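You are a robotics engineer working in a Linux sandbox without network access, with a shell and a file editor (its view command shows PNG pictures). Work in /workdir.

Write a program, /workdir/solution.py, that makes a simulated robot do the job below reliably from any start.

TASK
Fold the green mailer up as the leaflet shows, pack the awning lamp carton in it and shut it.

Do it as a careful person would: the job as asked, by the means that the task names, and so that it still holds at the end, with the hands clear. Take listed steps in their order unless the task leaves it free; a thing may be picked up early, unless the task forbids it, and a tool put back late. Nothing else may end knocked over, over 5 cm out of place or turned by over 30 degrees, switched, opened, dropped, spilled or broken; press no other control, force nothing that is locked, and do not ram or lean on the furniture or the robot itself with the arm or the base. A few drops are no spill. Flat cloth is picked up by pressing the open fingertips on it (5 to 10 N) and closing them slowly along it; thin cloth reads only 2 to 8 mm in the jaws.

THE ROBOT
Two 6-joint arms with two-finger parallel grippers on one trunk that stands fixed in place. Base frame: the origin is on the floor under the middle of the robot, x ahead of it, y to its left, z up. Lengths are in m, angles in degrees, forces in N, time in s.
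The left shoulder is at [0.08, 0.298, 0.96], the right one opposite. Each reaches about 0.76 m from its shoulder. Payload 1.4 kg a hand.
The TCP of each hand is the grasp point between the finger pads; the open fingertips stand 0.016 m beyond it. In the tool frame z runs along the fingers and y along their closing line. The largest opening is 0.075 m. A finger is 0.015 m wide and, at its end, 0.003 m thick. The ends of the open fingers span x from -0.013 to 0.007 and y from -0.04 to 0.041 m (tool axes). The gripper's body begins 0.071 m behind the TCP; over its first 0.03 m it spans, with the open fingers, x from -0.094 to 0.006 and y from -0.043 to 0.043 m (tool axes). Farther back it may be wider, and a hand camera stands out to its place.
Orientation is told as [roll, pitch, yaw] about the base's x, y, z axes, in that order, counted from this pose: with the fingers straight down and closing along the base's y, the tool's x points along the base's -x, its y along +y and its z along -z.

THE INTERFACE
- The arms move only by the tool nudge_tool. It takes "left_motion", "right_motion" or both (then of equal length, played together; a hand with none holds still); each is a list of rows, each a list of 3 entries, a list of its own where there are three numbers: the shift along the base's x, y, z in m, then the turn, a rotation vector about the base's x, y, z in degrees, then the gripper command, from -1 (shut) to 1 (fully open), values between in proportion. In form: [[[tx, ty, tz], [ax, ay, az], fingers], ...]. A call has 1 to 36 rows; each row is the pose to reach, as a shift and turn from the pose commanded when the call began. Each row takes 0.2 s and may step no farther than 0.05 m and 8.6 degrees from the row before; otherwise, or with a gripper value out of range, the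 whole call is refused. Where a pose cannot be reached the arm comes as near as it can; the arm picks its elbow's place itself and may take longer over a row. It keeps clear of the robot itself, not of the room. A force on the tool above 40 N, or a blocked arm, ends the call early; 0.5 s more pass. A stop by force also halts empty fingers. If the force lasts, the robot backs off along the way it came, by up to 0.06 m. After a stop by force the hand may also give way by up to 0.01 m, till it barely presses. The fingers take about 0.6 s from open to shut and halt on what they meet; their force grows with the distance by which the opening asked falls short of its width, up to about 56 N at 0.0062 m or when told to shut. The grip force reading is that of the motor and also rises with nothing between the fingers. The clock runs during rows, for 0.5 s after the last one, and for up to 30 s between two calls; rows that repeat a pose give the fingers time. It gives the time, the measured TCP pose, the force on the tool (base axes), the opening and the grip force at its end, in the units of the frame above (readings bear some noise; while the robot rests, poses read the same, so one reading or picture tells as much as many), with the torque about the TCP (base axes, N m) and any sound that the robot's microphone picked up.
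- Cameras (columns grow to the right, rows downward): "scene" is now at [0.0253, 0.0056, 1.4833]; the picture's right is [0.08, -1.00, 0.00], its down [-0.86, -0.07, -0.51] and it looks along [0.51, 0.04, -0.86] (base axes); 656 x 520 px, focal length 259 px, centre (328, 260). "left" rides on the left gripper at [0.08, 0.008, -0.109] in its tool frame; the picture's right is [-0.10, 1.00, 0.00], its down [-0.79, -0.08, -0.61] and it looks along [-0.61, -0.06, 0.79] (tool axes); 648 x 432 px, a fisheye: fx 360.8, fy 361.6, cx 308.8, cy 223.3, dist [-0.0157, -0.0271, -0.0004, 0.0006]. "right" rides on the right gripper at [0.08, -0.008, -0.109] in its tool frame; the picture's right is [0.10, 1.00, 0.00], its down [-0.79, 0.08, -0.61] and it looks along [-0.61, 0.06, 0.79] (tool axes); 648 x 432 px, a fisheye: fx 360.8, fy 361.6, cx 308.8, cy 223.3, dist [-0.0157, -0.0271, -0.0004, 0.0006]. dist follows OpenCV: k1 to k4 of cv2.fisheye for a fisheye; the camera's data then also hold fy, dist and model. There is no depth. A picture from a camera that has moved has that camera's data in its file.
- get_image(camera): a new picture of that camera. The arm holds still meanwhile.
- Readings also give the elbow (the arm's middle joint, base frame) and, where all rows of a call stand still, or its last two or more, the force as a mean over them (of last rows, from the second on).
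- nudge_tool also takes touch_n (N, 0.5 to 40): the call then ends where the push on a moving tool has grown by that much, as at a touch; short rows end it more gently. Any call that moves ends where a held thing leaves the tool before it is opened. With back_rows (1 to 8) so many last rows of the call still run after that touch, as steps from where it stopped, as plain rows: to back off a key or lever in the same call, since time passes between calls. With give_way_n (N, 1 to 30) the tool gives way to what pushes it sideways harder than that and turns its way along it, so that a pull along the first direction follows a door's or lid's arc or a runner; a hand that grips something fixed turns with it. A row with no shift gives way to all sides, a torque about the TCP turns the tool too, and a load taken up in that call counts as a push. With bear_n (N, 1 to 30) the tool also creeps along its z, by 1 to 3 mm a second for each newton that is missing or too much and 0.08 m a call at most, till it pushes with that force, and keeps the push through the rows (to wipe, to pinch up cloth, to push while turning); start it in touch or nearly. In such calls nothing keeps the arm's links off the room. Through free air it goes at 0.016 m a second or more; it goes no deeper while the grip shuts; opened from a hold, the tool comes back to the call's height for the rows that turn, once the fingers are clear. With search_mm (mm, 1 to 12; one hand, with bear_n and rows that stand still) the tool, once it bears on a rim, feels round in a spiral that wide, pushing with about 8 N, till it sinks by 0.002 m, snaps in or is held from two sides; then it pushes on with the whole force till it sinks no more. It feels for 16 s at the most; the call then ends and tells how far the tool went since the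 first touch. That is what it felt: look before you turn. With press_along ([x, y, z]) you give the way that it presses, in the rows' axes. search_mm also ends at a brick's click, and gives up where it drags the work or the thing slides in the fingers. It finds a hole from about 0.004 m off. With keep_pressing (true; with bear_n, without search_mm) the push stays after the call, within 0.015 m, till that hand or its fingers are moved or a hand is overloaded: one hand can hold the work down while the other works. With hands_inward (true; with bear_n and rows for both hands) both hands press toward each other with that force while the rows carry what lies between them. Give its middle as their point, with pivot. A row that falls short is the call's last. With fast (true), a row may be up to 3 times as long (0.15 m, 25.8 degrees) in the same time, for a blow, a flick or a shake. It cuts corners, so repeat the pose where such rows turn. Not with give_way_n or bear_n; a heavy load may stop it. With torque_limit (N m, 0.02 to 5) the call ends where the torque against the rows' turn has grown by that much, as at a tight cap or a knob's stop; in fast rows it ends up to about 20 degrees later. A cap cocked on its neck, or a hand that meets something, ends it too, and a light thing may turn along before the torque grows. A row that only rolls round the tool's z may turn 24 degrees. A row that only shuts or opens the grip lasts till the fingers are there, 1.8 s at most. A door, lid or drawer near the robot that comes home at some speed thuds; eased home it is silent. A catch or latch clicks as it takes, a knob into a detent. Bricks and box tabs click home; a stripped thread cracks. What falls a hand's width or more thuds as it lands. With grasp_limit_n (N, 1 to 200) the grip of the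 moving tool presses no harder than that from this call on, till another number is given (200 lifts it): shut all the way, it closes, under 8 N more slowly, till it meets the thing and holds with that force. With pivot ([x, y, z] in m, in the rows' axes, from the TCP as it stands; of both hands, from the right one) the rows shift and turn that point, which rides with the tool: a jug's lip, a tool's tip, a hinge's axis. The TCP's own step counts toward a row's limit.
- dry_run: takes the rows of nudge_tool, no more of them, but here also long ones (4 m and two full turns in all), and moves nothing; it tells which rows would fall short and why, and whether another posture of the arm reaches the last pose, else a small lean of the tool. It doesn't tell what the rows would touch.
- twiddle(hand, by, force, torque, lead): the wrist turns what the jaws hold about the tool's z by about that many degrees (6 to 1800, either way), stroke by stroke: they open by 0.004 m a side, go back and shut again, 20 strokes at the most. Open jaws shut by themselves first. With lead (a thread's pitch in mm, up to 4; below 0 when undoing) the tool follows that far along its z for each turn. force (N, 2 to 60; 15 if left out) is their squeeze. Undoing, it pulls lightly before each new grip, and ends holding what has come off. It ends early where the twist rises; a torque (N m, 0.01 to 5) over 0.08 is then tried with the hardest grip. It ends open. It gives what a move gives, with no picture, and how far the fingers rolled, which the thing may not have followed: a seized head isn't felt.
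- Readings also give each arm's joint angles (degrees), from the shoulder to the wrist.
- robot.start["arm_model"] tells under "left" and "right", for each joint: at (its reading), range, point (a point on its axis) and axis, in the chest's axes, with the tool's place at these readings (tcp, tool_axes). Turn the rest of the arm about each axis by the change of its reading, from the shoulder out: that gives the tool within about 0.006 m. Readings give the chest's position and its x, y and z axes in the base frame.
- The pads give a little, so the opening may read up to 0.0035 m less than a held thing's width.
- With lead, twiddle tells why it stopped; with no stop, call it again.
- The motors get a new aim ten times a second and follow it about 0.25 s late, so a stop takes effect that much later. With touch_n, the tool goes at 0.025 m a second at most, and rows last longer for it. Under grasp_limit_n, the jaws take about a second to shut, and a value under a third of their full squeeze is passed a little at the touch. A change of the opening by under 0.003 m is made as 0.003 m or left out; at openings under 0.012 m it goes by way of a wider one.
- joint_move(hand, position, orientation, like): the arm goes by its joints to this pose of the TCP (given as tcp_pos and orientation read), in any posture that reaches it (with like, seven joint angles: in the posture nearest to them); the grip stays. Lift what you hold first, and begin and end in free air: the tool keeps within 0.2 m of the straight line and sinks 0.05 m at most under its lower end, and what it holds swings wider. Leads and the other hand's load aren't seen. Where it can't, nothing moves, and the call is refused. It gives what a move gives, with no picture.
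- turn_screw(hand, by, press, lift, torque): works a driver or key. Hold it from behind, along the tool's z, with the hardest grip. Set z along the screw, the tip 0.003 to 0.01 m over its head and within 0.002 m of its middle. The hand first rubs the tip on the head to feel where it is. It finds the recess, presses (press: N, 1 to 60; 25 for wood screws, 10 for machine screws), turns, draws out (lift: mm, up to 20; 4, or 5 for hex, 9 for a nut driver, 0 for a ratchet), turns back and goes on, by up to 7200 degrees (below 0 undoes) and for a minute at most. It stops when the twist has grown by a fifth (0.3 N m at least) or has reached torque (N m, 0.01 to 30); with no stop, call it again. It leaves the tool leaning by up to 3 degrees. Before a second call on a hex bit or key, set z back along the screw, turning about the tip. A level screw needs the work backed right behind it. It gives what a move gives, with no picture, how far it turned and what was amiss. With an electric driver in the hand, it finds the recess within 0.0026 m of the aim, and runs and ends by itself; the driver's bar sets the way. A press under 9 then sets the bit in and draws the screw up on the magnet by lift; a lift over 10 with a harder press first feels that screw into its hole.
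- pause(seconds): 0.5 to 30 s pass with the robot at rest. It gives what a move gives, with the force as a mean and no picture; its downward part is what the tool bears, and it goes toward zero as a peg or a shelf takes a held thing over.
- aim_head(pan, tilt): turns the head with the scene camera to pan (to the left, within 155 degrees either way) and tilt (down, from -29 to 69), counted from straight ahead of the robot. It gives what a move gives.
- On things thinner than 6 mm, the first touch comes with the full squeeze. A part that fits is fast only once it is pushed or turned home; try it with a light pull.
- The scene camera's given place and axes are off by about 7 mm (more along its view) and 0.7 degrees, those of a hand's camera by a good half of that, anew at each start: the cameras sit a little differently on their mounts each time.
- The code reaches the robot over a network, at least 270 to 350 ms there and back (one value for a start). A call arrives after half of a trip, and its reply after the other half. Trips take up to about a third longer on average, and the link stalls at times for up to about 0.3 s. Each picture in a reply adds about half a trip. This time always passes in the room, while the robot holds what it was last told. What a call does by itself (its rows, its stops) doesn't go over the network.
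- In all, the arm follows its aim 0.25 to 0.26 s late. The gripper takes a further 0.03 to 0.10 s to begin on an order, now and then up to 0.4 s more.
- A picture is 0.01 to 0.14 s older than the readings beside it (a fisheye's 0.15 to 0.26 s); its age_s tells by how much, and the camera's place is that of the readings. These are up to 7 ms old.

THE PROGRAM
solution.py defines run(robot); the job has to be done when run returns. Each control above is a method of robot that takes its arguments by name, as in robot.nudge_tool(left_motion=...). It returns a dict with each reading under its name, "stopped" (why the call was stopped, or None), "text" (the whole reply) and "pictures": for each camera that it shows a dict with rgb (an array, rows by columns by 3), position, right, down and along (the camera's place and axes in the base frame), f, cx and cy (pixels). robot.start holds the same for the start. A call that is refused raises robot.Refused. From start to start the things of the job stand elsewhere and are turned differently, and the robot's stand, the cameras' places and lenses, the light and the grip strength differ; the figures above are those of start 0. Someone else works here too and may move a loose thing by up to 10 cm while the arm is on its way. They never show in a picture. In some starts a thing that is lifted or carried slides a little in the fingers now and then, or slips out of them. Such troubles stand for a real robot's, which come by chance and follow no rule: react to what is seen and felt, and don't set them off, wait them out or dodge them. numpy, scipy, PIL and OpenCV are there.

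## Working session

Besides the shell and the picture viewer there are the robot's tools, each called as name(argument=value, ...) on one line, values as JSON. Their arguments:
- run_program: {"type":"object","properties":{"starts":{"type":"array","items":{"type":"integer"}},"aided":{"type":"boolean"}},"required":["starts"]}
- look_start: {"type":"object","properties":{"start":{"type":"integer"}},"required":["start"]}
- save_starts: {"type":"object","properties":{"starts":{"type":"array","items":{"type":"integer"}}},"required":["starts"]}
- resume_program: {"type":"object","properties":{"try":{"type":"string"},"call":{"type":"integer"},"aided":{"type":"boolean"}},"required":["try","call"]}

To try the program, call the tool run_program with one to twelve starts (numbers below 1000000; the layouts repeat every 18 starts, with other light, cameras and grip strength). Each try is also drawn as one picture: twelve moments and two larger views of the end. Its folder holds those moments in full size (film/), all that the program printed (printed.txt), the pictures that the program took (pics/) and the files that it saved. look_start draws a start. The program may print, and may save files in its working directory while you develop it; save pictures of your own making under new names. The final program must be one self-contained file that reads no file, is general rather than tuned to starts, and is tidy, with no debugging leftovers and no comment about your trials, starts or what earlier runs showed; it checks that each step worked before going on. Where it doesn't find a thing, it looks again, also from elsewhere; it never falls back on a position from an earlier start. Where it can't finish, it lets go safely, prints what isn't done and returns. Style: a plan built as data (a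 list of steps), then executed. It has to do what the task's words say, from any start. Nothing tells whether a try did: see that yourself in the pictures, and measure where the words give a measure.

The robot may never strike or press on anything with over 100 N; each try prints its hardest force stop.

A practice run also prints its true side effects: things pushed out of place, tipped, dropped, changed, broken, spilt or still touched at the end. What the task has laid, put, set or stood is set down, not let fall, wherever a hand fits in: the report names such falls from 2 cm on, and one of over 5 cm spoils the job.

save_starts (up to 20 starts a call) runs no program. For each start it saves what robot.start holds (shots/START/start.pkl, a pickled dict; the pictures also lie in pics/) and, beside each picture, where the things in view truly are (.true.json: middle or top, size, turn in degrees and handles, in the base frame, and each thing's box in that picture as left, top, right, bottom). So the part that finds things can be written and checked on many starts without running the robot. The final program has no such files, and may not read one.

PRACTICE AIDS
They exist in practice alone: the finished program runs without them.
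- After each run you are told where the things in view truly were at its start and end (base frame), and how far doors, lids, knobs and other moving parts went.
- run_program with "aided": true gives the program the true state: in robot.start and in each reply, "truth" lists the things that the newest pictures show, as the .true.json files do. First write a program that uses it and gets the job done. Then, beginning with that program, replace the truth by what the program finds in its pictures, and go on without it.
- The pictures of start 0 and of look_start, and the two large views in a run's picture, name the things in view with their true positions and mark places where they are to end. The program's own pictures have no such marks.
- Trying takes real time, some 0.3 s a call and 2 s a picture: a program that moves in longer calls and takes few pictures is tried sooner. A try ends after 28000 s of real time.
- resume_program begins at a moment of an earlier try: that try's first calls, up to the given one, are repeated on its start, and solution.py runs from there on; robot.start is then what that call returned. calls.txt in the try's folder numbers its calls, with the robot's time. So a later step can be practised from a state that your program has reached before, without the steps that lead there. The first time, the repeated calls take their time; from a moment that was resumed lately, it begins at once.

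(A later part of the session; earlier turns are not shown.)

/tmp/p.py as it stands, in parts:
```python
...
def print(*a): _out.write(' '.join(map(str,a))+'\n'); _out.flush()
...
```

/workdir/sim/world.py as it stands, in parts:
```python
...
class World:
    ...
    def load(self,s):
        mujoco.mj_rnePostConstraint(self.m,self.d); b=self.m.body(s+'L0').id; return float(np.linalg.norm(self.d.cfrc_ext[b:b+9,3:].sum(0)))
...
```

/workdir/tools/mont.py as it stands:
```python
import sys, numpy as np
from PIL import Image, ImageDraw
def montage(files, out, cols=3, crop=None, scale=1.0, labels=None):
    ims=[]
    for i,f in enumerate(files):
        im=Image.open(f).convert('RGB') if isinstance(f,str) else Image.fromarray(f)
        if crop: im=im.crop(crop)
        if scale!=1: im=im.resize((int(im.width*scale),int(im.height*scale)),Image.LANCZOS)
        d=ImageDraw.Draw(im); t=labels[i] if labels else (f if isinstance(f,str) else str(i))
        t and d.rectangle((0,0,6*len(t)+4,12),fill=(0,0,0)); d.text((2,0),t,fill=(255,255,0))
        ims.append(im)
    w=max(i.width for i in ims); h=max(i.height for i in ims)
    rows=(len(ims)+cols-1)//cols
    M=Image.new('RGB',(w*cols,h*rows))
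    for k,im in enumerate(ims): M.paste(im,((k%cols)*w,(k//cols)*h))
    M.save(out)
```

```bash
cd /workdir; cat src/body.py; sed -n 1,200p sim/world.py; cat sim/run.py; python3 -c "
import json;print(json.load(open('sim/states.json')))"
```

```text
# An arm as balls: (frame, centre, radius). Frames: finger (y from the pad's face), tool, wrist link, forearm.
BALLS = [("finger", (0, 0.001, 0.012), 0.007), ("finger", (-0.002, 0.003, -0.009), 0.011),
         ("finger", (-0.034, 0.012, -0.036), 0.012), ("finger", (-0.087, 0.017, -0.062), 0.012),
         ("finger", (0, 0.016, -0.053), 0.012), ("finger", (-0.06, 0.014, -0.05), 0.012),
         ("finger", (-0.016, 0.007, -0.02), 0.01), ("tool", (-0.003, 0.036, -0.075), 0.012),
         ("tool", (-0.003, -0.036, -0.075), 0.012), ("tool", (-0.085, 0.036, -0.08), 0.012),
         ("tool", (-0.085, -0.036, -0.08), 0.012), ("tool", (-0.044, 0, -0.112), 0.033),
         ("tool", (-0.044, 0, -0.168), 0.036), ("tool", (-0.09, 0, -0.102), 0.016), ("tool", (0.012, 0, -0.116), 0.013),
         ("tool", (0.05, 0, -0.116), 0.013), ("tool", (0.089, 0, -0.12), 0.021), ("wrist", (0.074, 0, 0), 0.036),
         ("wrist", (0.071, 0, 0.025), 0.034), ("wrist", (0.005, 0, 0.072), 0.053), ("forearm", (-0.06, 0, -0.023), 0.035),
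         ("forearm", (-0.13, 0, -0.035), 0.038), ("forearm", (-0.2, 0, -0.05), 0.04)]
PLATFORM = vec(-0.3, -0.436, 0.784), vec(0.158, 0.436, 0.865)
BALL_FRAME = np.array([{"wrist": 1, "forearm": 2}.get(f, 0) for f, _, _ in BALLS] + [0] * 7)
BALL_CENTRE = np.array([c for _, c, _ in BALLS] + [vec(*c) * (1, -1, 1) for _, c, _ in BALLS[:7]])
BALL_RADIUS = np.array([r for _, _, r in BALLS + BALLS[:7]])
BALL_SPREAD = np.outer([0.5] * 7 + [0] * (len(BALLS) - 7) + [-0.5] * 7, vec(0, 1, 0))
WORKING = np.where(BALL_SPREAD[:, 1] == 0, 0, np.where(BALL_CENTRE[:, 2] < -0.03, 0.006, 1))


def balls(side, q, opening):
    T, points, _ = chain(side, q)
    frames = np.array([T, pose(rz(q[0]) @ ry(q[1:4].sum()), points[4]), pose(rz(q[0]) @ ry(q[1:3].sum()), points[3])])
    F = frames[BALL_FRAME]
    return np.einsum("nij,nj->ni", F[:, :3, :3], BALL_CENTRE + opening * BALL_SPREAD) + F[:, :3, 3]


def body_clearance(side, centres):
    """Room between an arm's balls and the robot's platform and that arm's own foot."""
    outside = np.maximum(PLATFORM[0] - centres, centres - PLATFORM[1])
    platform = np.linalg.norm(np.maximum(outside, 0), axis=1) + np.minimum(outside.max(1), 0)
    foot = np.linalg.norm(centres[:, :2] - arm_base(side)[:2], axis=1) - 0.08 + 9 * (centres[:, 2] > 1.03)
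    return (np.minimum(platform, foot) - BALL_RADIUS).min()


def arm_clearance(a, b):
    return (np.linalg.norm(a[:, None] - b, axis=2) - BALL_RADIUS[:, None] - BALL_RADIUS).min()
"""Stand-in for the robot and the mailer, for developing motions."""
import pickle,json,os,copy,mujoco
from scipy.spatial import ConvexHull
for f in ['kin','cam','model','body']: exec(open(f'/workdir/src/{f}.py').read())
KP=vec(75,75,75,13,13,10); BAND=np.radians([0.4,0.88,0.95,1.05,0.95,1.0])
LONG={'front':'front wall','back':'back wall','lid':'lid','flap':'tuck flap'}
for s in SIDES: LONG.update({s+' front ear':s+' front ear',s+' back ear':s+' back ear',s+' outer':s+' outer wall',s+' top':s+' wall top',s+' inner':s+' inner wall',s+' wing':s+' lid wing'})
LENGTH={'front':.21,'back':.21,'lid':.193,'flap':.185,'ear':.058,'outer':.133,'top':.127,'inner':.127,'wing':.12}
def S(a): return ' '.join(f'{x:.6g}' for x in np.ravel(a))
def slab(rows): return np.array([(x,y,z) for z,x0,x1,y0,y1 in rows for x in (x0,x1) for y in (y0,y1)])
def boxv(c,h): return np.array(c)+np.array([(a,b,d) for a in(-1,1) for b in(-1,1) for d in(-1,1)])*h
def cyl(a,b,r,n=10):
    a,b=vec(*a),vec(*b); R=aim(b-a,(0.3,0.9,0.2)); ring=np.array([R@vec(np.cos(t),np.sin(t),0)*r for t in np.arange(n)*2*np.pi/n]); return np.vstack([a+ring,b+ring])
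FINGER=[slab([(0.016,-.0076,.006,0,.0025),(-.0111,-.026,.006,0,.0073)]),slab([(-.0111,-.026,.006,.0002,.0073),(-.033,-.045,.006,.0008,.016)]),slab([(-.033,-.045,.006,.0008,.016),(-.055,-.075,.006,.001,.025),(-.07,-.094,.006,.001,.027)])]
def layout(i):
    T={}
    for c in ['scene','left','right']:
        for t in json.load(open(f'/workdir/shots/{i%18}/pics/000_{c}.true.json'))['things']: T[t['name']]=t
    return T
class World:
    class Refused(Exception): pass
    def __init__(self,start,aided=True,seed=None,place=None,angles={},**par):
        rng=self.rng=np.random.default_rng(start if seed is None else seed); self.aided=aided
        P=self.P=dict(k=rng.uniform(.8,1.3),mu_f=rng.uniform(.48,.62),mu_c=rng.uniform(.42,.5),neg=-175,limit=175,sett=rng.uniform(.58,.6),offs=1.0,imp=10,noslip=3,click=12,mass=0.48); P.update(par)
        self.start0=pickle.load(open(f'/workdir/shots/{start%18}/start.pkl','rb')); L=layout(start)
        m=L['green mailer']; x,y,yaw=place or (*m['centre'][:2],m['yaw']); self.meshes=[]; self.look={}
        def geom(name,V,colour,attr): self.meshes.append(f'<mesh name="{name}" vertex="{S(V)}"/>'); self.look[name]=(V,colour); return f'<geom name="{name}" type="mesh" mesh="{name}" {attr}/>'
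        def panel(n):
            parent,pt,ax,outline=PANELS[n]; o=np.array(outline); V=np.array([(*p,z) for p in o for z in (0,CARD)])
            area=abs(np.sum(o[:,0]*np.roll(o[:,1],-1)-o[:,1]*np.roll(o[:,0],-1)))/2
            j=f'<joint name="{n}" pos="{S((*pt,CARD/2))}" axis="{S((*ax,0))}" range="{P["neg"]} {P["limit"]}" armature="2e-5" solreflimit="0.005 1" solimpfriction="0.99 0.99 0.001"/>' if parent else '<freejoint name="floor"/>'
            at='' if parent else f'pos="{x} {y} 0.7401" euler="0 0 {yaw}"'
            return f'<body name="{n}" {at}>'+j+geom(n,V,(62,128,78),f'mass="{area*P["mass"]}" friction="{P["mu_c"]}" contype="1" conaffinity="1"')+''.join(panel(c) for c in PANELS if PANELS[c][0]==n)+'</body>'
        def arm(s):
            bit=2 if s=='left' else 4; A=f'contype="{bit}" conaffinity="{7-bit}" mass="0.001" priority="1" friction="0.5"'; dark=(38,38,40); k=[0]
            def g(V,a=A,c=dark): k[0]+=1; return geom(f'{s}{k[0]}',V,c,a)
            def J(i,pos,ax,mass): return f'<body name="{s}L{i}" pos="{S(pos)}" gravcomp="1"><inertial pos="0 0 0" mass="{mass}" diaginertia="1e-3 1e-3 1e-3"/><joint name="{s}J{i}" axis="{ax}" armature="{0.05 if i<3 else 0.01}" damping="{KP[i]*0.09}" frictionloss="{KP[i]*BAND[i]}" solimpfriction="0.999 0.999 0.001" solreffriction="0.005 1"/>'
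            F=''.join(f'<body name="{s}F{i}" gravcomp="1"><inertial pos="0 0 0" mass="0.05" diaginertia="2e-5 2e-5 2e-5"/><joint name="{s}F{i}" type="slide" axis="0 {sg} 0" range="-0.002 0.0375" armature="0.3" damping="30"/>'+''.join(g(V*(1,sg,1),A.replace('"0.5"',f'"{P["mu_f"]} 0.003" condim="4"')) for V in FINGER)+'</body>' for i,sg in enumerate((1,-1)))
            hand=g(boxv((-.044,0,-.08),(.05,.043,.01)))+g(cyl((-.044,0,-.09),(-.044,0,-.195),.03))+g(boxv((-.083,0,-.101),(.014,.012,.011)))+g(boxv((.035,0,-.119),(.05,.006,.005)))+g(boxv((.092,-.008*MIRROR[s],-.121),(.011,.011,.011)))
            return (J(0,arm_base(s),'0 0 1',1)+J(1,(.02,0,0),'0 1 0',1)+g(cyl((0,0,0),(0,0,.264),.04),'contype="0" conaffinity="0"',(230,225,220))+J(2,(0,0,.264),'0 1 0',.8)+g(cyl((0,0,0),(.22,0,.05),.035),A,(230,225,220))
                +J(3,(.245,0,.06),'0 1 0',.5)+g(cyl((0,-.035,0),(0,.035,0),.03))+g(cyl((.04,0,-.074),(.092,0,-.074),.029))+J(4,(0,0,-.074),'-1 0 0',.3)+J(5,(0,0,0),'0 0 -1',.3)
                +f'<body name="{s}T" pos="{S(DOWN@WRIST_TO_TCP)}" quat="0 0 1 0" gravcomp="1"><inertial pos="-0.04 0 -0.1" mass="0.3" diaginertia="5e-4 5e-4 5e-4"/>'+hand+F+'</body>'*7)
        def loose(n,t,half,mass,col): return f'<body name="{n}" pos="{t["centre"][0]} {t["centre"][1]} {0.7435+half[2]}" euler="0 0 {t["yaw"]}"><freejoint name="{n}"/>'+geom(n,boxv((0,0,0),half),col,f'mass="{mass}" friction="0.5"')+'</body>'
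        things=loose('carton',L['awning lamp carton'],(.065,.026,.016),.08,(225,200,60))
        if 'drill bit' in L: things+=loose('bit',L['drill bit'],(.052,.003,.003),.02,(90,70,40))
        self.look['table']=(boxv((.5,.05,.72),(.42,.7,.02)),(205,168,120)); self.look['platform']=(boxv((-.05,0,.825),(.195,.42,.027)),(50,50,52))
        bodies=panel('floor')+arm('left')+arm('right')
        xml=f'''<mujoco><option timestep="0.002" cone="elliptic" impratio="{P['imp']}" integrator="implicitfast" noslip_iterations="{P['noslip']}"><flag multiccd="enable"/></option>
<default><geom solref="0.005 1" solimp="0.95 0.99 0.001"/></default><asset>{''.join(self.meshes)}</asset><worldbody><geom name="table" type="plane" size="2 2 0.1" pos="0 0 0.74" friction="{P['mu_c']}"/>{bodies}{things}</worldbody>
<contact>{''.join(f'<pair geom1="table" geom2="{s}{k}" friction="1 1 0.003 0.0001 0.0001" solref="0.005 1" solimp="0.95 0.99 0.001"/>' for s in SIDES for k in (1,4))}{''.join(f'<exclude body1="{s} outer" body2="{s} inner"/>' for s in SIDES)}</contact>
<equality>{'<weld body1="floor" solref="0.01 1"/>' if P.get('weld') else ''}{''.join(f'<joint joint1="{s}F0" joint2="{s}F1" solref="0.005 1" solimp="0.99 0.999 0.001"/>' for s in SIDES)}</equality>
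<actuator>{''.join(f'<position joint="{s}J{i}" kp="{KP[i]}"/>' for s in SIDES for i in range(6))}{''.join(f'<position joint="{s}F{i}" kp="18000" forcelimited="true" forcerange="-56 56"/>' for s in SIDES for i in range(2))}</actuator></mujoco>'''
        m=self.m=mujoco.MjModel.from_xml_string(xml); d=self.d=mujoco.MjData(m)
        self.names=[n for n in PANELS if n!='floor']; self.jid=np.array([m.joint(n).id for n in self.names]); self.qa=m.jnt_qposadr[self.jid]; da=m.jnt_dofadr[self.jid]
        self.K=np.array([LENGTH[n.split()[-1]]*(P.get('kk',2) if ' ' not in n else 1) for n in self.names])*P['k']; m.jnt_stiffness[self.jid]=self.K; m.dof_damping[da]=self.K*0.03; m.dof_frictionloss[da]=self.K*np.radians(P.get('band',2.5))
        self.set=np.zeros(len(self.names)); self.latched={s:False for s in SIDES}
        for n,a in angles.items(): i=self.names.index(n); d.qpos[self.qa[i]]=self.set[i]=np.radians(a)
        self.aq={s:m.joint(s+'J0').qposadr[0] for s in SIDES}; self.cmd={}; self.aim={}; self.goal={}; self.grip={}; self.limit={}; self.gpos={}; self.dq={}; self.wob={}; self.mount={}; self.camerr={}
        for k,s in enumerate(SIDES):
            self.dq[s]=np.radians(rng.normal(0,1,6)*[1,.7,.9,1.8,2.5,3])*P['offs']; self.wob[s]=rng.normal(0,1,(6,6))*np.radians(.25)*P['offs']
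            self.cmd[s]=read_pose(self.start0,s); q=self.q0=solve(s,self.cmd[s])[0]; self.aim[s]=q.copy(); self.goal[s]=q.copy(); d.qpos[self.aq[s]:self.aq[s]+6]=q+self.off(s,q); d.qpos[self.aq[s]+6:self.aq[s]+8]=.0375
            self.grip[s]=self.gpos[s]=.075; self.limit[s]=56
            self.mount[s]=inverse(self.cmd[s])@View(self.start0['pictures'][s]).T; self.camerr[s]=pose(turn(rng.normal(0,.004,3)*P['offs']),rng.normal(0,.002,3)*P['offs'])
        self.camerr['scene']=pose(turn(rng.normal(0,.007,3)*P['offs']),rng.normal(0,.004,3)*P['offs']); self.head=list(self.start0['head pan, tilt']); self.sceneT=View(self.start0['pictures']['scene']).T
        self.events=[]; self.film=[]; self.rays={}; self.calls=0; self.hard=0; self.touched=set(); self.sound=[]; self.ontick=None; self.peak=np.zeros(len(self.names))
        self.planes={}
        for n,(V,c) in self.look.items(): e=np.unique(ConvexHull(V).equations.round(6),axis=0); self.planes[n]=(e,V.mean(0),np.linalg.norm(V-V.mean(0),axis=1).max(),vec(*c))
        self.wait(0.3); self.d.time=0; self.origin={n:self.body(n) for n in ('carton','bit') if n in self.look}
        self.start=self.reply(None); self.start['pictures']={c:self.picture(c) for c in ('scene','left','right')}
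    def off(self,s,q): return self.dq[s]+self.wob[s]@np.sin(q)
    def body(self,n): b=self.d.body(n); return pose(b.xmat.reshape(3,3),b.xpos)
    def q(self,s): t=self.d.qpos[self.aq[s]:self.aq[s]+6]; return t-self.off(s,t-self.dq[s])
    def opening(self,s): return float(self.d.qpos[self.aq[s]+6:self.aq[s]+8].sum())
    def angles(self): return dict(zip(self.names,np.degrees(self.d.qpos[self.qa])))
    def tick(self):
        m,d=self.m,self.d; th=d.qpos[self.qa]; y=np.radians(15); c=self.P['sett']; self.peak=np.maximum(self.peak,th)
        self.set=np.where(th>y,np.maximum(self.set,c*(th-y)),np.where(th<-y,np.minimum(self.set,c*(th+y)),self.set))
        back=np.radians(18); self.set=np.where(self.set>0,np.minimum(self.set,np.maximum(th+back,0)),np.maximum(self.set,np.minimum(th-back,0)))
        m.qpos_spring[self.qa]=self.set
        for n,a in self.P.get('pin',{}).items(): i=self.names.index(n); m.qpos_spring[self.qa[i]]=np.radians(a); m.jnt_stiffness[self.jid[i]]=6
        for k,s in enumerate(SIDES):
            ii=[self.names.index(f'{s} {n}') for n in ('outer','top','inner')]; a=np.degrees(th[ii])
            if not self.latched[s] and abs(a[0]-90)<self.P['click'] and abs(a.sum()-270)<self.P['click']*.7: self.latched[s]=True; m.jnt_stiffness[self.jid[ii]]=8; self.sound.append('click'); self.note(s+' click')
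            if self.latched[s]: m.qpos_spring[self.qa[ii]]=np.pi/2
            self.aim[s]+=(self.goal[s]-self.aim[s])*0.13; d.ctrl[6*k:6*k+6]=self.aim[s]+self.off(s,self.aim[s])
            lim=self.limit[s]; w=self.opening(s); want=self.grip[s]-(0.0062 if self.grip[s]<1e-4 else 0); rate=0.02*(0.125 if lim>=56 or want>self.gpos[s] else 0.075 if lim>=8 else 0.025)
            self.gpos[s]=max(self.gpos[s]+np.clip(want-self.gpos[s],-rate,rate),w-0.0065); d.ctrl[12+2*k:14+2*k]=self.gpos[s]/2; m.actuator_forcerange[12+2*k:14+2*k]=(-min(lim,56),56)
        mujoco.mj_step(m,d,10)
        if self.ontick: self.ontick(self)
        if getattr(self,'cut',None) and round(d.time/0.02)%self.cut[0]==0: self.section(*self.cut[1:])
    def wait(self,t):
        for _ in range(int(round(t/0.02))): self.tick()
    def note(self,t): self.events.append(f'{self.d.time:.0f}s call {self.calls}: {t}')
    def wrench(self,s): q=self.q(s); J=jacobian(s,q); return -np.linalg.solve(J@J.T+1e-5*np.eye(6),J@(KP*(self.aim[s]-q)))
    def load(self,s):
        mujoco.mj_rnePostConstraint(self.m,self.d); b=self.m.body(s+'L0').id; return float(np.linalg.norm(self.d.cfrc_ext[b:b+9,3:].sum(0)))
    def contacts(self):
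        out={}; f=np.zeros(6)
        for i,c in enumerate(self.d.contact):
            a,b=sorted((self.m.geom(c.geom1).name,self.m.geom(c.geom2).name)); mujoco.mj_contactForce(self.m,self.d,i,f)
            if f[0]>0.02: out[a,b]=out.get((a,b),0)+f[0]
        return out
    def reply(self,stopped,text=''):
        r=dict(stopped=stopped,text=text+' '.join(self.sound),time_s=round(self.d.time,1)); self.sound=[]; r['head pan, tilt']=list(self.head)
        for k,s in enumerate(SIDES):
            q=self.q(s); T=forward(s,q); W=self.wrench(s); g=MIRROR[s]; a=np.degrees(q)
            r.update({s+'_tcp_pos':T[:3,3].round(4).tolist(),s+'_orientation':Rotation.from_matrix(T[:3,:3]@DOWN).as_euler('xyz',degrees=True).round(1).tolist(),s+'_wrist_force':W[:3].round(1).tolist(),s+'_moment':W[3:].round(2).tolist(),
                s+'_opening':round(max(0,self.opening(s)),4),s+'_gripper_force':round(max(0,-self.d.actuator_force[12+2*k]),1),s+'_joint angles':np.round([g*a[0],a[1],0,a[2]+90,a[3]+90,g*a[4]+90,g*a[5]],1).tolist()})
        if self.aided:
            def thing(n,T,h): return dict(name=n,centre=apply(T,(0,0,h)).tolist(),yaw=np.degrees(np.arctan2(T[1,0],T[0,0])),tilt=round(np.degrees(np.arccos(min(1,T[2,2])))))
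            r['truth']=[thing('green mailer',self.body('floor'),CARD/2),thing('awning lamp carton',self.body('carton'),0)]+[dict(name='green mailer '+LONG[n],now=round(a,1)) for n,a in self.angles().items()]
        r['pictures']={}; return r
    def shortfall(self,P,G):
        Q={}
        for s in SIDES:
            Q[s],room=solve(s,P[s])
            if room<-0.003: return Q,f'{s}: out of reach {np.degrees(Q[s]).round()}'
        B={s:balls(s,Q[s],G[s]) for s in SIDES}
        for s in SIDES:
            if body_clearance(s,B[s])<0: return Q,f"{s}: the arm would meet the robot's body"
        return Q,('the arm would meet the other arm' if arm_clearance(B['left'],B['right'])<-0.005 else None)
    def nudge_tool(self,left_motion=None,right_motion=None,grasp_limit_n=None):
        M={s:r for s,r in zip(SIDES,(left_motion,right_motion)) if r}; n=len(next(iter(M.values()))); self.calls+=1
        assert 1<=n<=36 and all(len(r)==n for r in M.values())
        C=dict(self.cmd); rows={s:[pose(turn(np.radians(a))@C[s][:3,:3],C[s][:3,3]+t) for t,a,g in r] for s,r in M.items()}
        for s in M:
            for A,B in zip([C[s]]+rows[s],rows[s]):
                dd,a=gap(A,B)
                if dd>0.0501 or a>np.radians(8.61): raise self.Refused('row too long')
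            if any(abs(g)>1 for _,_,g in M[s]): raise self.Refused('gripper value')
            if grasp_limit_n: self.limit[s]=grasp_limit_n
        self.wait(0.18); stopped=None; text=''; short=[]; G0={s:self.opening(s) for s in SIDES}
        for i in range(n):
            P={s:rows[s][i] if s in M else C[s] for s in SIDES}; only=all(gap(P[s],self.cmd[s])[0]<1e-6 and gap(P[s],self.cmd[s])[1]<1e-5 for s in M); changed=False
            for s in M: g=(M[s][i][2]+1)*0.0375; changed|=abs(g-self.grip[s])>1e-4; self.grip[s]=g
            Q,why=self.shortfall(P,G0)
            if why:
                short.append(i+1); reason=why
                Q={s:np.clip(Q[s],JOINT_LOW,JOINT_HIGH) if 'reach' in why and s in Q else self.goal[s] for s in SIDES}; P={s:forward(s,Q[s]) if s in M else P[s] for s in SIDES}
            A=dict(self.goal); self.cmd=P; steps=max(10,int(max(np.abs(Q[s]-A[s]).max() for s in M)/0.025))
            for k in range(steps+(80 if only and changed else 0)):
                if k>=steps and all(abs(self.d.qvel[self.m.joint(s+'F0').dofadr[0]])<0.003 for s in M): break
                for s in M: self.goal[s]=A[s]+(Q[s]-A[s])*min(1,(k+1)/steps)
                self.tick()
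                if k%5==4:
                    for s in M:
                        F=self.load(s); lag=gap(forward(s,self.aim[s]),forward(s,self.q(s)))[0]; slow=np.abs(self.d.qvel[self.m.joint(s+'J0').dofadr[0]:][:6]).max()<0.2; self.hard=max(self.hard,F); self.lag=max(getattr(self,'lag',0),lag); F=min(F,np.linalg.norm(self.wrench(s)[:3])+5)
                        if F>38 or (slow and np.abs(self.aim[s]-self.q(s)).max()>0.265): stopped=f'stopped in row {i+1} ({s}): {F:.0f} N, lag {lag:.3f} '+' '.join(f'{a}|{b}:{f:.0f}' for (a,b),f in sorted(self.contacts().items(),key=lambda x:-x[1])[:5]).replace('left','L').replace('right','R')+f' W{self.wrench(s).round(1)}'
                    if stopped: break
            if stopped:
                self.note(stopped)
                for s in SIDES: self.goal[s]=self.q(s); self.cmd[s]=forward(s,self.goal[s])
                break
            if short: break
        if short: text=''.join(f"{s} hand out of reach, approached as far as the arm can: rows {', '.join(map(str,short))} ({reason})\n" for s in M)
        self.wait(0.5); r=self.reply(stopped,text+(stopped or '')); self.wait(0.18); return r
    def pause(self,seconds):
        self.calls+=1; self.wait(min(seconds,3)+0.35); self.d.time+=max(0,seconds-3); th=self.d.qpos[self.qa]
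        if seconds>3: c=(self.P['sett']+0.075*min(1,seconds/30))*(th-np.radians(15)); self.set=np.where((th>0.3)&(self.set>0),np.maximum(self.set,c),self.set)
        return self.reply(None)
    def aim_head(self,pan,tilt):
        self.calls+=1; H=lambda p,t: pose(rz(np.radians(p))@ry(np.radians(t)),(0,0,1.51)); self.sceneT=H(pan,tilt)@inverse(H(*self.head))@self.sceneT; self.head=[pan,tilt]; self.wait(1); return self.reply(None)
    def get_image(self,camera): self.calls+=1; self.wait(0.25); r={k:v for k,v in self.reply(None).items() if k in('truth','text','stopped')}; r['pictures']={camera:self.picture(camera)}; self.wait(0.25); return r
    def picture(self,c):
        p=dict(self.start0['pictures'][c]); T=self.sceneT if c=='scene' else forward(c,self.q(c))@self.mount[c]; p.update(position=T[:3,3],right=T[:3,0],down=T[:3,1],along=T[:3,2])
        if c not in self.rays: h,w=p['rgb'].shape[:2]; self.rays[c]=View(p).rays(np.dstack(np.meshgrid(np.arange(w),np.arange(h)))).astype(np.float32)
        if self.P.get('blind'): p['rgb']=p['rgb']*0; return p
        p['rgb']=self.render((T if c=='scene' else self.body(c+'T')@self.mount[c])@self.camerr[c],self.rays[c],hide=(c+'10',c+'11') if c!='scene' else ()); return p
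    def render(self,T,rays,hide=()):
        h,w=rays.shape[:2]; D=rays.reshape(-1,3); depth=np.full(len(D),9,np.float32); img=np.full((len(D),3),150,np.float32); sun=unit((-.3,.35,1))
        coarse=rays[4::8,4::8]; cell=(np.minimum(np.arange(h)//8,coarse.shape[0]-1)[:,None]*coarse.shape[1]+np.minimum(np.arange(w)//8,coarse.shape[1]-1)).ravel(); coarse=coarse.reshape(-1,3)
        def cast(d,n,b):
            a=d@n.T; t=b/np.where(np.abs(a)<1e-9,1e-9,a); enter=np.where(a<0,t,-9); k=enter.argmax(1); t0=enter[np.arange(len(k)),k]; return t0,k,(t0<np.where(a>=0,t,9).min(1))&(t0>0.004)
        for name,(e,c,r,col) in self.planes.items():
            if name in hide: continue
            B=np.eye(4) if name in('table','platform') else self.body(self.m.body(self.m.geom(name).bodyid[0]).name); C=inverse(B)@T
            n=(e[:,:3]@C[:3,:3]).astype(np.float32); b=(-e[:,3]-e[:,:3]@C[:3,3]).astype(np.float32); far=np.linalg.norm(c-C[:3,3])+r
            fat=b+np.float32(far*0.03); idx=np.flatnonzero((cast(coarse,n,fat)[2]|(fat.min()>-0.005))[cell])
            if not len(idx): continue
            t,k,hit=cast(D[idx],n,b); hit&=t<depth[idx]; N=e[:,:3]@B[:3,:3].T
            depth[idx[hit]]=t[hit]; img[idx[hit]]=(col*(0.55+0.45*np.maximum(N@sun,0)+0.1*N[:,0]**2)[:,None])[k[hit]]
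        return np.clip(cv2.GaussianBlur(img.reshape(h,w,3),(0,0),0.7),0,255).astype(np.uint8)
    def shot(self,eye=(-.35,-.45,.4),size=(330,250),f=420,at=(0,0.03,0.05)):
        B=self.body('floor'); B=pose(rz(np.arctan2(B[1,0],B[0,0])),(B[0,3],B[1,3],.74)); e=apply(B,eye); R=aim(apply(B,at)-e,(0,0,-1))@rz(-np.pi/2)
        X,Y=np.meshgrid(np.arange(size[0])-size[0]/2,np.arange(size[1])-size[1]/2); rays=np.dstack([X/f,Y/f,np.ones_like(X)]); rays/=np.linalg.norm(rays,axis=2,keepdims=True)
        return self.render(pose(R,e),rays.astype(np.float32),hide=('platform','left12','left13','right12','right13'))
    def section(self,axis,centre,sides,names,scale=900):
        """cross-section sketch: axis 0 = u-z, 1 = v-z"""
        B=self.body('floor'); B=inverse(pose(rz(np.arctan2(B[1,0],B[0,0])),(B[0,3],B[1,3],.74))); w,h=190,170; img=np.full((h,w,3),255,np.uint8)
        def px(P): return np.column_stack([(P[:,axis]-centre)*scale+w/2,h-8-P[:,2]*scale])
        def draw(V,c): cv2.polylines(img,[cv2.convexHull(np.int32(px(V)*8))],True,c,1,cv2.LINE_AA,3)
        cv2.line(img,(0,h-8),(w,h-8),(150,110,60))
        for n in names: draw(apply(B@self.body(n),self.look[n][0]),(0,130,0) if 'ear' not in n else (230,150,0))
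        for s in sides:
            for k in range(1,8):
                g=self.m.geom(f'{s}{k}'); draw(apply(B@self.body(self.m.body(g.bodyid[0]).name),self.look[g.name][0]),(0,0,0))
            a=self.job_.arms[s] if hasattr(self,'job_') else None
        C=self.contacts(); t=[f"{a.replace('right','R').replace('left','L')[:9]}|{b.replace('right','R').replace('left','L')[:9]} {f:.0f}" for (a,b),f in sorted(C.items(),key=lambda x:-x[1]) if f>0.8 and 'table' not in (a,b)][:3]
        for i,x in enumerate([f'{self.d.time:.1f}']+t): cv2.putText(img,x,(2,9+10*i),cv2.FONT_HERSHEY_PLAIN,0.75,(200,0,0))
        self.cuts=getattr(self,'cuts',[])+[img]
"""usage: run.py prog.py start [k=v ...]"""
import sys,time,os
sys.path[:0]=['/workdir/sim','/workdir/tools']
from world import *
from mont import montage
def trial(prog,start,out=None,extra={},**par):
    W=World(start,**par); out=out or f'/tmp/sim{start}'; os.makedirs(out,exist_ok=True); src=open(prog).read(); os.chdir(out)
    G={'SIM':W,**extra}; exec(compile(src,prog,'exec'),G); W.job=G['run'](W); return W,G
if __name__=='__main__':
    par={k:(v if k in('st','arm') else eval(v)) for k,v in (a.split('=',1) for a in sys.argv[3:])}; t=time.time(); par.setdefault('film',1); par.setdefault('blind',1); keep=par.pop('keep',20)
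    if 'st' in par: par['angles']=json.load(open('/workdir/sim/states.json'))[str(par.pop('st'))]
    W,G=trial(os.path.abspath(sys.argv[1]),int(sys.argv[2]),**par)
    print(open('log.txt').read()); print('sim',round(W.d.time),'real',round(time.time()-t),{k:round(v,2) for k,v in W.P.items() if k in('k','mu_f','mu_c','sett')})
    if W.film: montage([f for _,f in W.film][-keep:],'/workdir/out/film.png',cols=4,labels=[l for l,_ in W.film][-keep:])
    if getattr(W,'cuts',None): montage(W.cuts[-35:],'/workdir/out/cut.png',cols=7,labels=['']*35)
{'1': {'back': 48, 'front': 16, 'left back ear': 80, 'right back ear': 92}, '2': {'back': 48, 'front': 74, 'left back ear': 80, 'right back ear': 92}, '64': {'back': 48, 'front': 64, 'left back ear': 80, 'right back ear': 92, 'left front ear': 90, 'right front ear': 90, 'right inner': 14, 'left inner': 14}, '74': {'back': 48, 'front': 74, 'left back ear': 80, 'right back ear': 92, 'left front ear': 90, 'right front ear': 90, 'right inner': 14, 'left inner': 14}, '84': {'back': 48, 'front': 84, 'left back ear': 80, 'right back ear': 92, 'left front ear': 90, 'right front ear': 90, 'right inner': 14, 'left inner': 14}, 'r': {'back': 90, 'front': 90, 'left back ear': 90, 'right back ear': 90, 'left front ear': 90, 'right front ear': 90, 'right outer': 30, 'right top': 52, 'right inner': 16, 'left outer': 30, 'left top': 52, 'left inner': 16}, 's': {'back': 48, 'front': 82, 'left back ear': 87, 'right back ear': 90, 'left front ear': 89, 'right front ear': 89, 'right inner': 14, 'left inner': 14}, 'w': {'left wing': 92, 'right wing': 92, 'left inner': 18, 'right inner': 16}, 'z': {'left wing': 92, 'right wing': 92, 'left inner': 18, 'right inner': 16, 'back': 30, 'lid': -5}}
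```

```bash
cd /workdir; sed -n '/^def raise_back/,$p' exp/steps_c10a.py; cat src/kin.py | sed -n 1,133p
```

```text
def raise_back(job, arm, stay, wait=0, goal=None):
    """Pinches a back ear and turns the back wall up by it; to stay, presses the ear down on the floor."""
    job.refresh()
    name, start = arm.side + " back ear", dict(job.angle)

    def angles(t, option):
        return {**start, "back": (1 - t) * start["back"] + t * option[0], name: start[name] + min(1, 2 * t) * (option[1] - start[name])}

    def at(t, option, loaded=True):
        moment = spring("back", angles(t, option)["back"]) * min(1, 3 * t)
        w = ear_hold(name, angles(t, option), option[2], 0)
        press = -loaded * stay * min(1, 4 * t) * (0.25 + 0.75 * t ** 6) * min(14, 0.055 / give(job, arm, w, UP)) * UP
        return w.but(push=press, twist=loaded * RIGHT * moment * (1 - stay * t ** 6) + np.cross(-0.05 * arm.out, press))

    options = [(wall, ear, slant) for wall in ((90,) if stay else (91, 84, 77, 70, 60, 50)) for ear in ((min(start[name], 88), 80, 72) if stay else (90, 60, 35)) for slant in (range(48, 31, -4) if stay else range(56, -9, -8))]
    option = first_with_room(job, arm, options, lambda o: [
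        (along(at(0, o), -0.06).but(opening=0.04), {}), (at(0, o).but(opening=0.04), {}), (at(1, o), angles(1, o))], need=0.008 if stay else 0.012)
    print('   stroke', option)
    around = at(0, option).but(opening=0.036)
    travel(job, arm, along(around, -0.06))
    job.look(arm)
    held = around.but(opening=0)
    job.go(arm, along(around, -0.04), around, held, held, held, step=0.02, grip=200 if stay else 25)
    job.show('pinched')
    job.expect(0.0005 < arm.opening < 0.006, 'pinch')
    if goal is not None and (gap(job.box, goal)[0] > 0.012 or gap(job.box, goal)[1] > 0.06):
        job.go(arm, job.now(arm).carried(inverse(job.box) @ goal), step=0.012)
        job.box = goal
    path = [at(t, option) for t in steps(0, 1, 0.05)]
    job.go(arm, *path, path[-1], step=0.015)
    job.show('stands')
    if not stay:
        if wait:
            job.note(job.robot.pause(seconds=wait))
        rest = max(0, (rest_after(option[0]) * (1 + wait / 240) - start["back"]) / (option[0] - start["back"]))
        job.go(arm, *[at(t, option, False) for t in steps(1, rest, 0.15)], step=0.015)
        unpinch(job, arm)


def drag(job, arm, goal):
    """Pinches an upright back ear and draws the flat blank to a place by it."""
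    job.refresh()
    if gap(job.box, goal)[0] < 0.015 and gap(job.box, goal)[1] < 0.06:
        return
    name, moved = arm.side + " back ear", inverse(job.box) @ goal
    slant = first_with_room(job, arm, (0, -8, 8, -16, -24), lambda g: [(along(ear_hold(name, job.angle, g, 0.04), -d).carried(M), {}) for d in (0, 0.06) for M in (np.eye(4), moved)])
    around = ear_hold(name, job.angle, slant, 0.036)
    travel(job, arm, along(around, -0.06))
    job.look(arm)
    held = around.but(opening=0)
    job.go(arm, along(around, -0.04), around, held, held, held, step=0.02, grip=200)
    job.expect(0.0005 < arm.opening < 0.006, 'pinch')
    for _ in range(2):
        job.refresh()
        job.go(arm, job.now(arm).carried(inverse(job.box) @ goal), step=0.015)
        job.show('dragged')
    job.refresh()
    relax(job, arm)
    unpinch(job, arm)


def stand_by(job, arm):
    """Lifts a hand and takes it aside, out of the other's way."""
    job.refresh()
    if arm.push.any():
        let_go(job, arm)
    travel(job, arm, way(0.24 * arm.out - 0.04 * AWAY + 0.15 * UP, leaning(arm.out - AWAY, 25, 0.3 * arm.out - AWAY), OPEN))
import time

import cv2
import numpy as np
from scipy import ndimage
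from scipy.optimize import least_squares
from scipy.spatial.transform import Rotation

SIDES = ("left", "right")
MIRROR = {"left": -1.0, "right": 1.0}
DOWN = np.diag([-1.0, 1.0, -1.0])
WRIST_TO_TCP = np.array([0.044, 0.0, 0.1663])
UPPER_ARM, FOREARM, FOREARM_BEND, WRIST_LINK = 0.264, np.hypot(0.245, 0.06), np.arctan2(0.06, 0.245), 0.074
JOINT_LOW = np.radians([-148, -88, -88, -178, -88, -118])
JOINT_HIGH = np.radians([148, 118, 85, -2, 88, 118])


def vec(*values):
    return np.array(values, float)


def unit(v):
    return np.asarray(v, float) / np.linalg.norm(v)


def rx(a):
    c, s = np.cos(a), np.sin(a)
    return np.array([[1, 0, 0], [0, c, -s], [0, s, c]])


def ry(a):
    c, s = np.cos(a), np.sin(a)
    return np.array([[c, 0, s], [0, 1, 0], [-s, 0, c]])


def rz(a):
    c, s = np.cos(a), np.sin(a)
    return np.array([[c, -s, 0], [s, c, 0], [0, 0, 1]])


def turn(rotvec):
    return cv2.Rodrigues(np.asarray(rotvec, float))[0]


def rotvec(R):
    return Rotation.from_matrix(R).as_rotvec()


def pose(R=np.eye(3), p=(0, 0, 0)):
    T = np.eye(4)
    T[:3, :3], T[:3, 3] = R, p
    return T


def inverse(T):
    return pose(T[:3, :3].T, -T[:3, :3].T @ T[:3, 3])


def apply(T, points):
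    return np.asarray(points, float) @ T[:3, :3].T + T[:3, 3]


def blend(A, B, t):
    return pose(turn(t * rotvec(B[:3, :3] @ A[:3, :3].T)) @ A[:3, :3], (1 - t) * A[:3, 3] + t * B[:3, 3])


def gap(A, B):
    """Distance and angle between two poses."""
    return np.linalg.norm(A[:3, 3] - B[:3, 3]), np.linalg.norm(rotvec(B[:3, :3] @ A[:3, :3].T))


def arm_base(side):
    return vec(0.06, -0.3 * MIRROR[side], 0.96)


def chain(side, q):
    """Tool pose, and a point on and the direction of each joint's axis."""
    R0 = rz(q[0])
    R1, R2, R3 = R0 @ ry(q[1]), R0 @ ry(q[1] + q[2]), R0 @ ry(q[1] + q[2] + q[3])
    R4 = R3 @ rx(-q[4])
    R5 = R4 @ rz(-q[5]) @ DOWN
    shoulder = arm_base(side) + 0.02 * R0[:, 0]
    elbow = shoulder + UPPER_ARM * R1[:, 2]
    wrist = elbow + R2 @ vec(0.245, 0, 0.06)
    centre = wrist - WRIST_LINK * R3[:, 2]
    points = np.array([arm_base(side), shoulder, elbow, wrist, centre, centre])
    axes = np.array([R0[:, 2], R0[:, 1], R0[:, 1], R0[:, 1], -R3[:, 0], -R4[:, 2]])
    return pose(R5, centre + R5 @ WRIST_TO_TCP), points, axes


def forward(side, q):
    return chain(side, q)[0]


def jacobian(side, q):
    T, points, axes = chain(side, q)
    return np.vstack([np.cross(axes, T[:3, 3] - points).T, axes.T])


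def solve(side, T):
    """Joint angles for a tool pose, and the room (rad) left to the nearest limit; below 0: out of reach."""
    centre = T[:3, 3] - T[:3, :3] @ WRIST_TO_TCP - arm_base(side)
    yaw = np.arctan2(centre[1], centre[0])
    M = rz(-yaw) @ T[:3, :3] @ DOWN
    pitch = np.arctan2(M[0, 2], M[2, 2])
    swing = np.arcsin(np.clip(M[1, 2], -1, 1))
    roll = -np.arctan2(M[1, 0], M[1, 1])
    r = np.hypot(centre[0], centre[1]) - 0.02 + WRIST_LINK * np.sin(pitch)
    h = centre[2] + WRIST_LINK * np.cos(pitch)
    c = (r * r + h * h - UPPER_ARM ** 2 - FOREARM ** 2) / (2 * UPPER_ARM * FOREARM)
    bend = np.arccos(np.clip(c, -1, 1))
    shoulder = np.arctan2(r, h) - np.arctan2(FOREARM * np.sin(bend), UPPER_ARM + FOREARM * np.cos(bend))
    elbow = bend - np.pi / 2 + FOREARM_BEND
    q = vec(yaw, shoulder, elbow, pitch - shoulder - elbow, swing, roll)
    room = min((q - JOINT_LOW).min(), (JOINT_HIGH - q).min(), bend - 0.25 if c < 1 else 0.75 - c)
    return q, room


def read_pose(reply, side):
    R = Rotation.from_euler("xyz", reply[side + "_orientation"], degrees=True).as_matrix() @ DOWN
    return pose(R, reply[side + "_tcp_pos"])


def read_joints(reply, side):
    a, s = np.radians(reply[side + "_joint angles"]), MIRROR[side]
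    return vec(s * a[0], a[1], a[3] - np.pi / 2, a[4] - np.pi / 2, s * (a[5] - np.pi / 2), s * a[6])


def aim(pointing, back):
    """Tool axes: z along `pointing`, x (the camera's side) as near to `back` as can be."""
    z = unit(pointing)
    x = unit(np.asarray(back, float) - np.dot(back, z) * z)
    return np.column_stack([x, np.cross(z, x), z])
```

```bash
cd /workdir; grep -n "def ear_hold" -A8 exp/steps_c10a.py; sed -n '/^def slide/,/^$/p' exp/steps_c10a.py exp/steps_c8.py exp/steps_old6.py | head -40
```

```text
258:def ear_hold(name, angles, slant, opening, deep=0.0):
259-    """A hand about a back ear, its fingers slanting from the ear's length toward the wall's top."""
260-    M, s = fold(angles)[name], MIRROR[name.split()[0]]
261-    a = np.radians(slant)
262-    R = M[:3, :3] @ aim(vec(-s * np.cos(a), -np.sin(a), 0), vec(s * np.sin(a), -np.cos(a), 0))
263-    return way(apply(M, vec(s * (EAR_U + 0.04), HALF_V + 0.03, CARD / 2)) + (0.008 + deep) * R[:, 2], R, opening)
264-
265-
266-# The course of a roll: all three creases together, the outer wall, the hand's lean, its push inward and down.
def slide(job, arm, goal, spot=vec(0, 0, 0)):
    """Two fingertips press on the floor and slide the mailer over the table."""
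    job.refresh()
    hold(job, arm, spot, [(b, l) for l in (5, 15, 25) for b in (0, 30, 60)], 8, OPEN)
    for _ in range(3):
        job.refresh()
        shift = job.box[:3, :3].T @ (goal - job.box)[:3, 3]
        if np.linalg.norm(shift) < 0.007:
            break
        try:
            job.go(arm, job.now(arm).but(shift=shift), step=0.008)
        except Failed:
            job.go(arm, job.now(arm).but(push=-7 * UP))
        job.show('slid')
    job.refresh()
    relax(job, arm)

def slide(job, arm, goal, spot=vec(0, 0, 0)):
    """Two fingertips press on the floor and slide the mailer over the table."""
    job.refresh()
    hold(job, arm, spot, [(b, l) for l in (5, 15, 25) for b in (0, 30, 60)], 9, OPEN)
    for _ in range(3):
        job.refresh()
        shift = job.box[:3, :3].T @ (goal - job.box)[:3, 3]
        if np.linalg.norm(shift) < 0.007:
            break
        job.go(arm, job.now(arm).but(shift=shift), step=0.008)
        job.show('slid')
    job.refresh()
    relax(job, arm)

def slide(job, arm, goal, spot=vec(0, 0, 0)):
    """Two fingertips press on the floor and slide the mailer over the table."""
    hold(job, arm, spot, [(b, l) for l in (5, 15, 25) for b in (0, 30, 60)], 6, OPEN)
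    here = job.now(arm)
    there = here.carried(inverse(job.box) @ goal)
    pull = 3 * unit((there.T - here.T)[:3, 3])
    job.go(arm, here.but(push=here.push + pull), there.but(push=here.push + pull), there, step=0.01)
    job.show('slid')
    let_go(job, arm)
```

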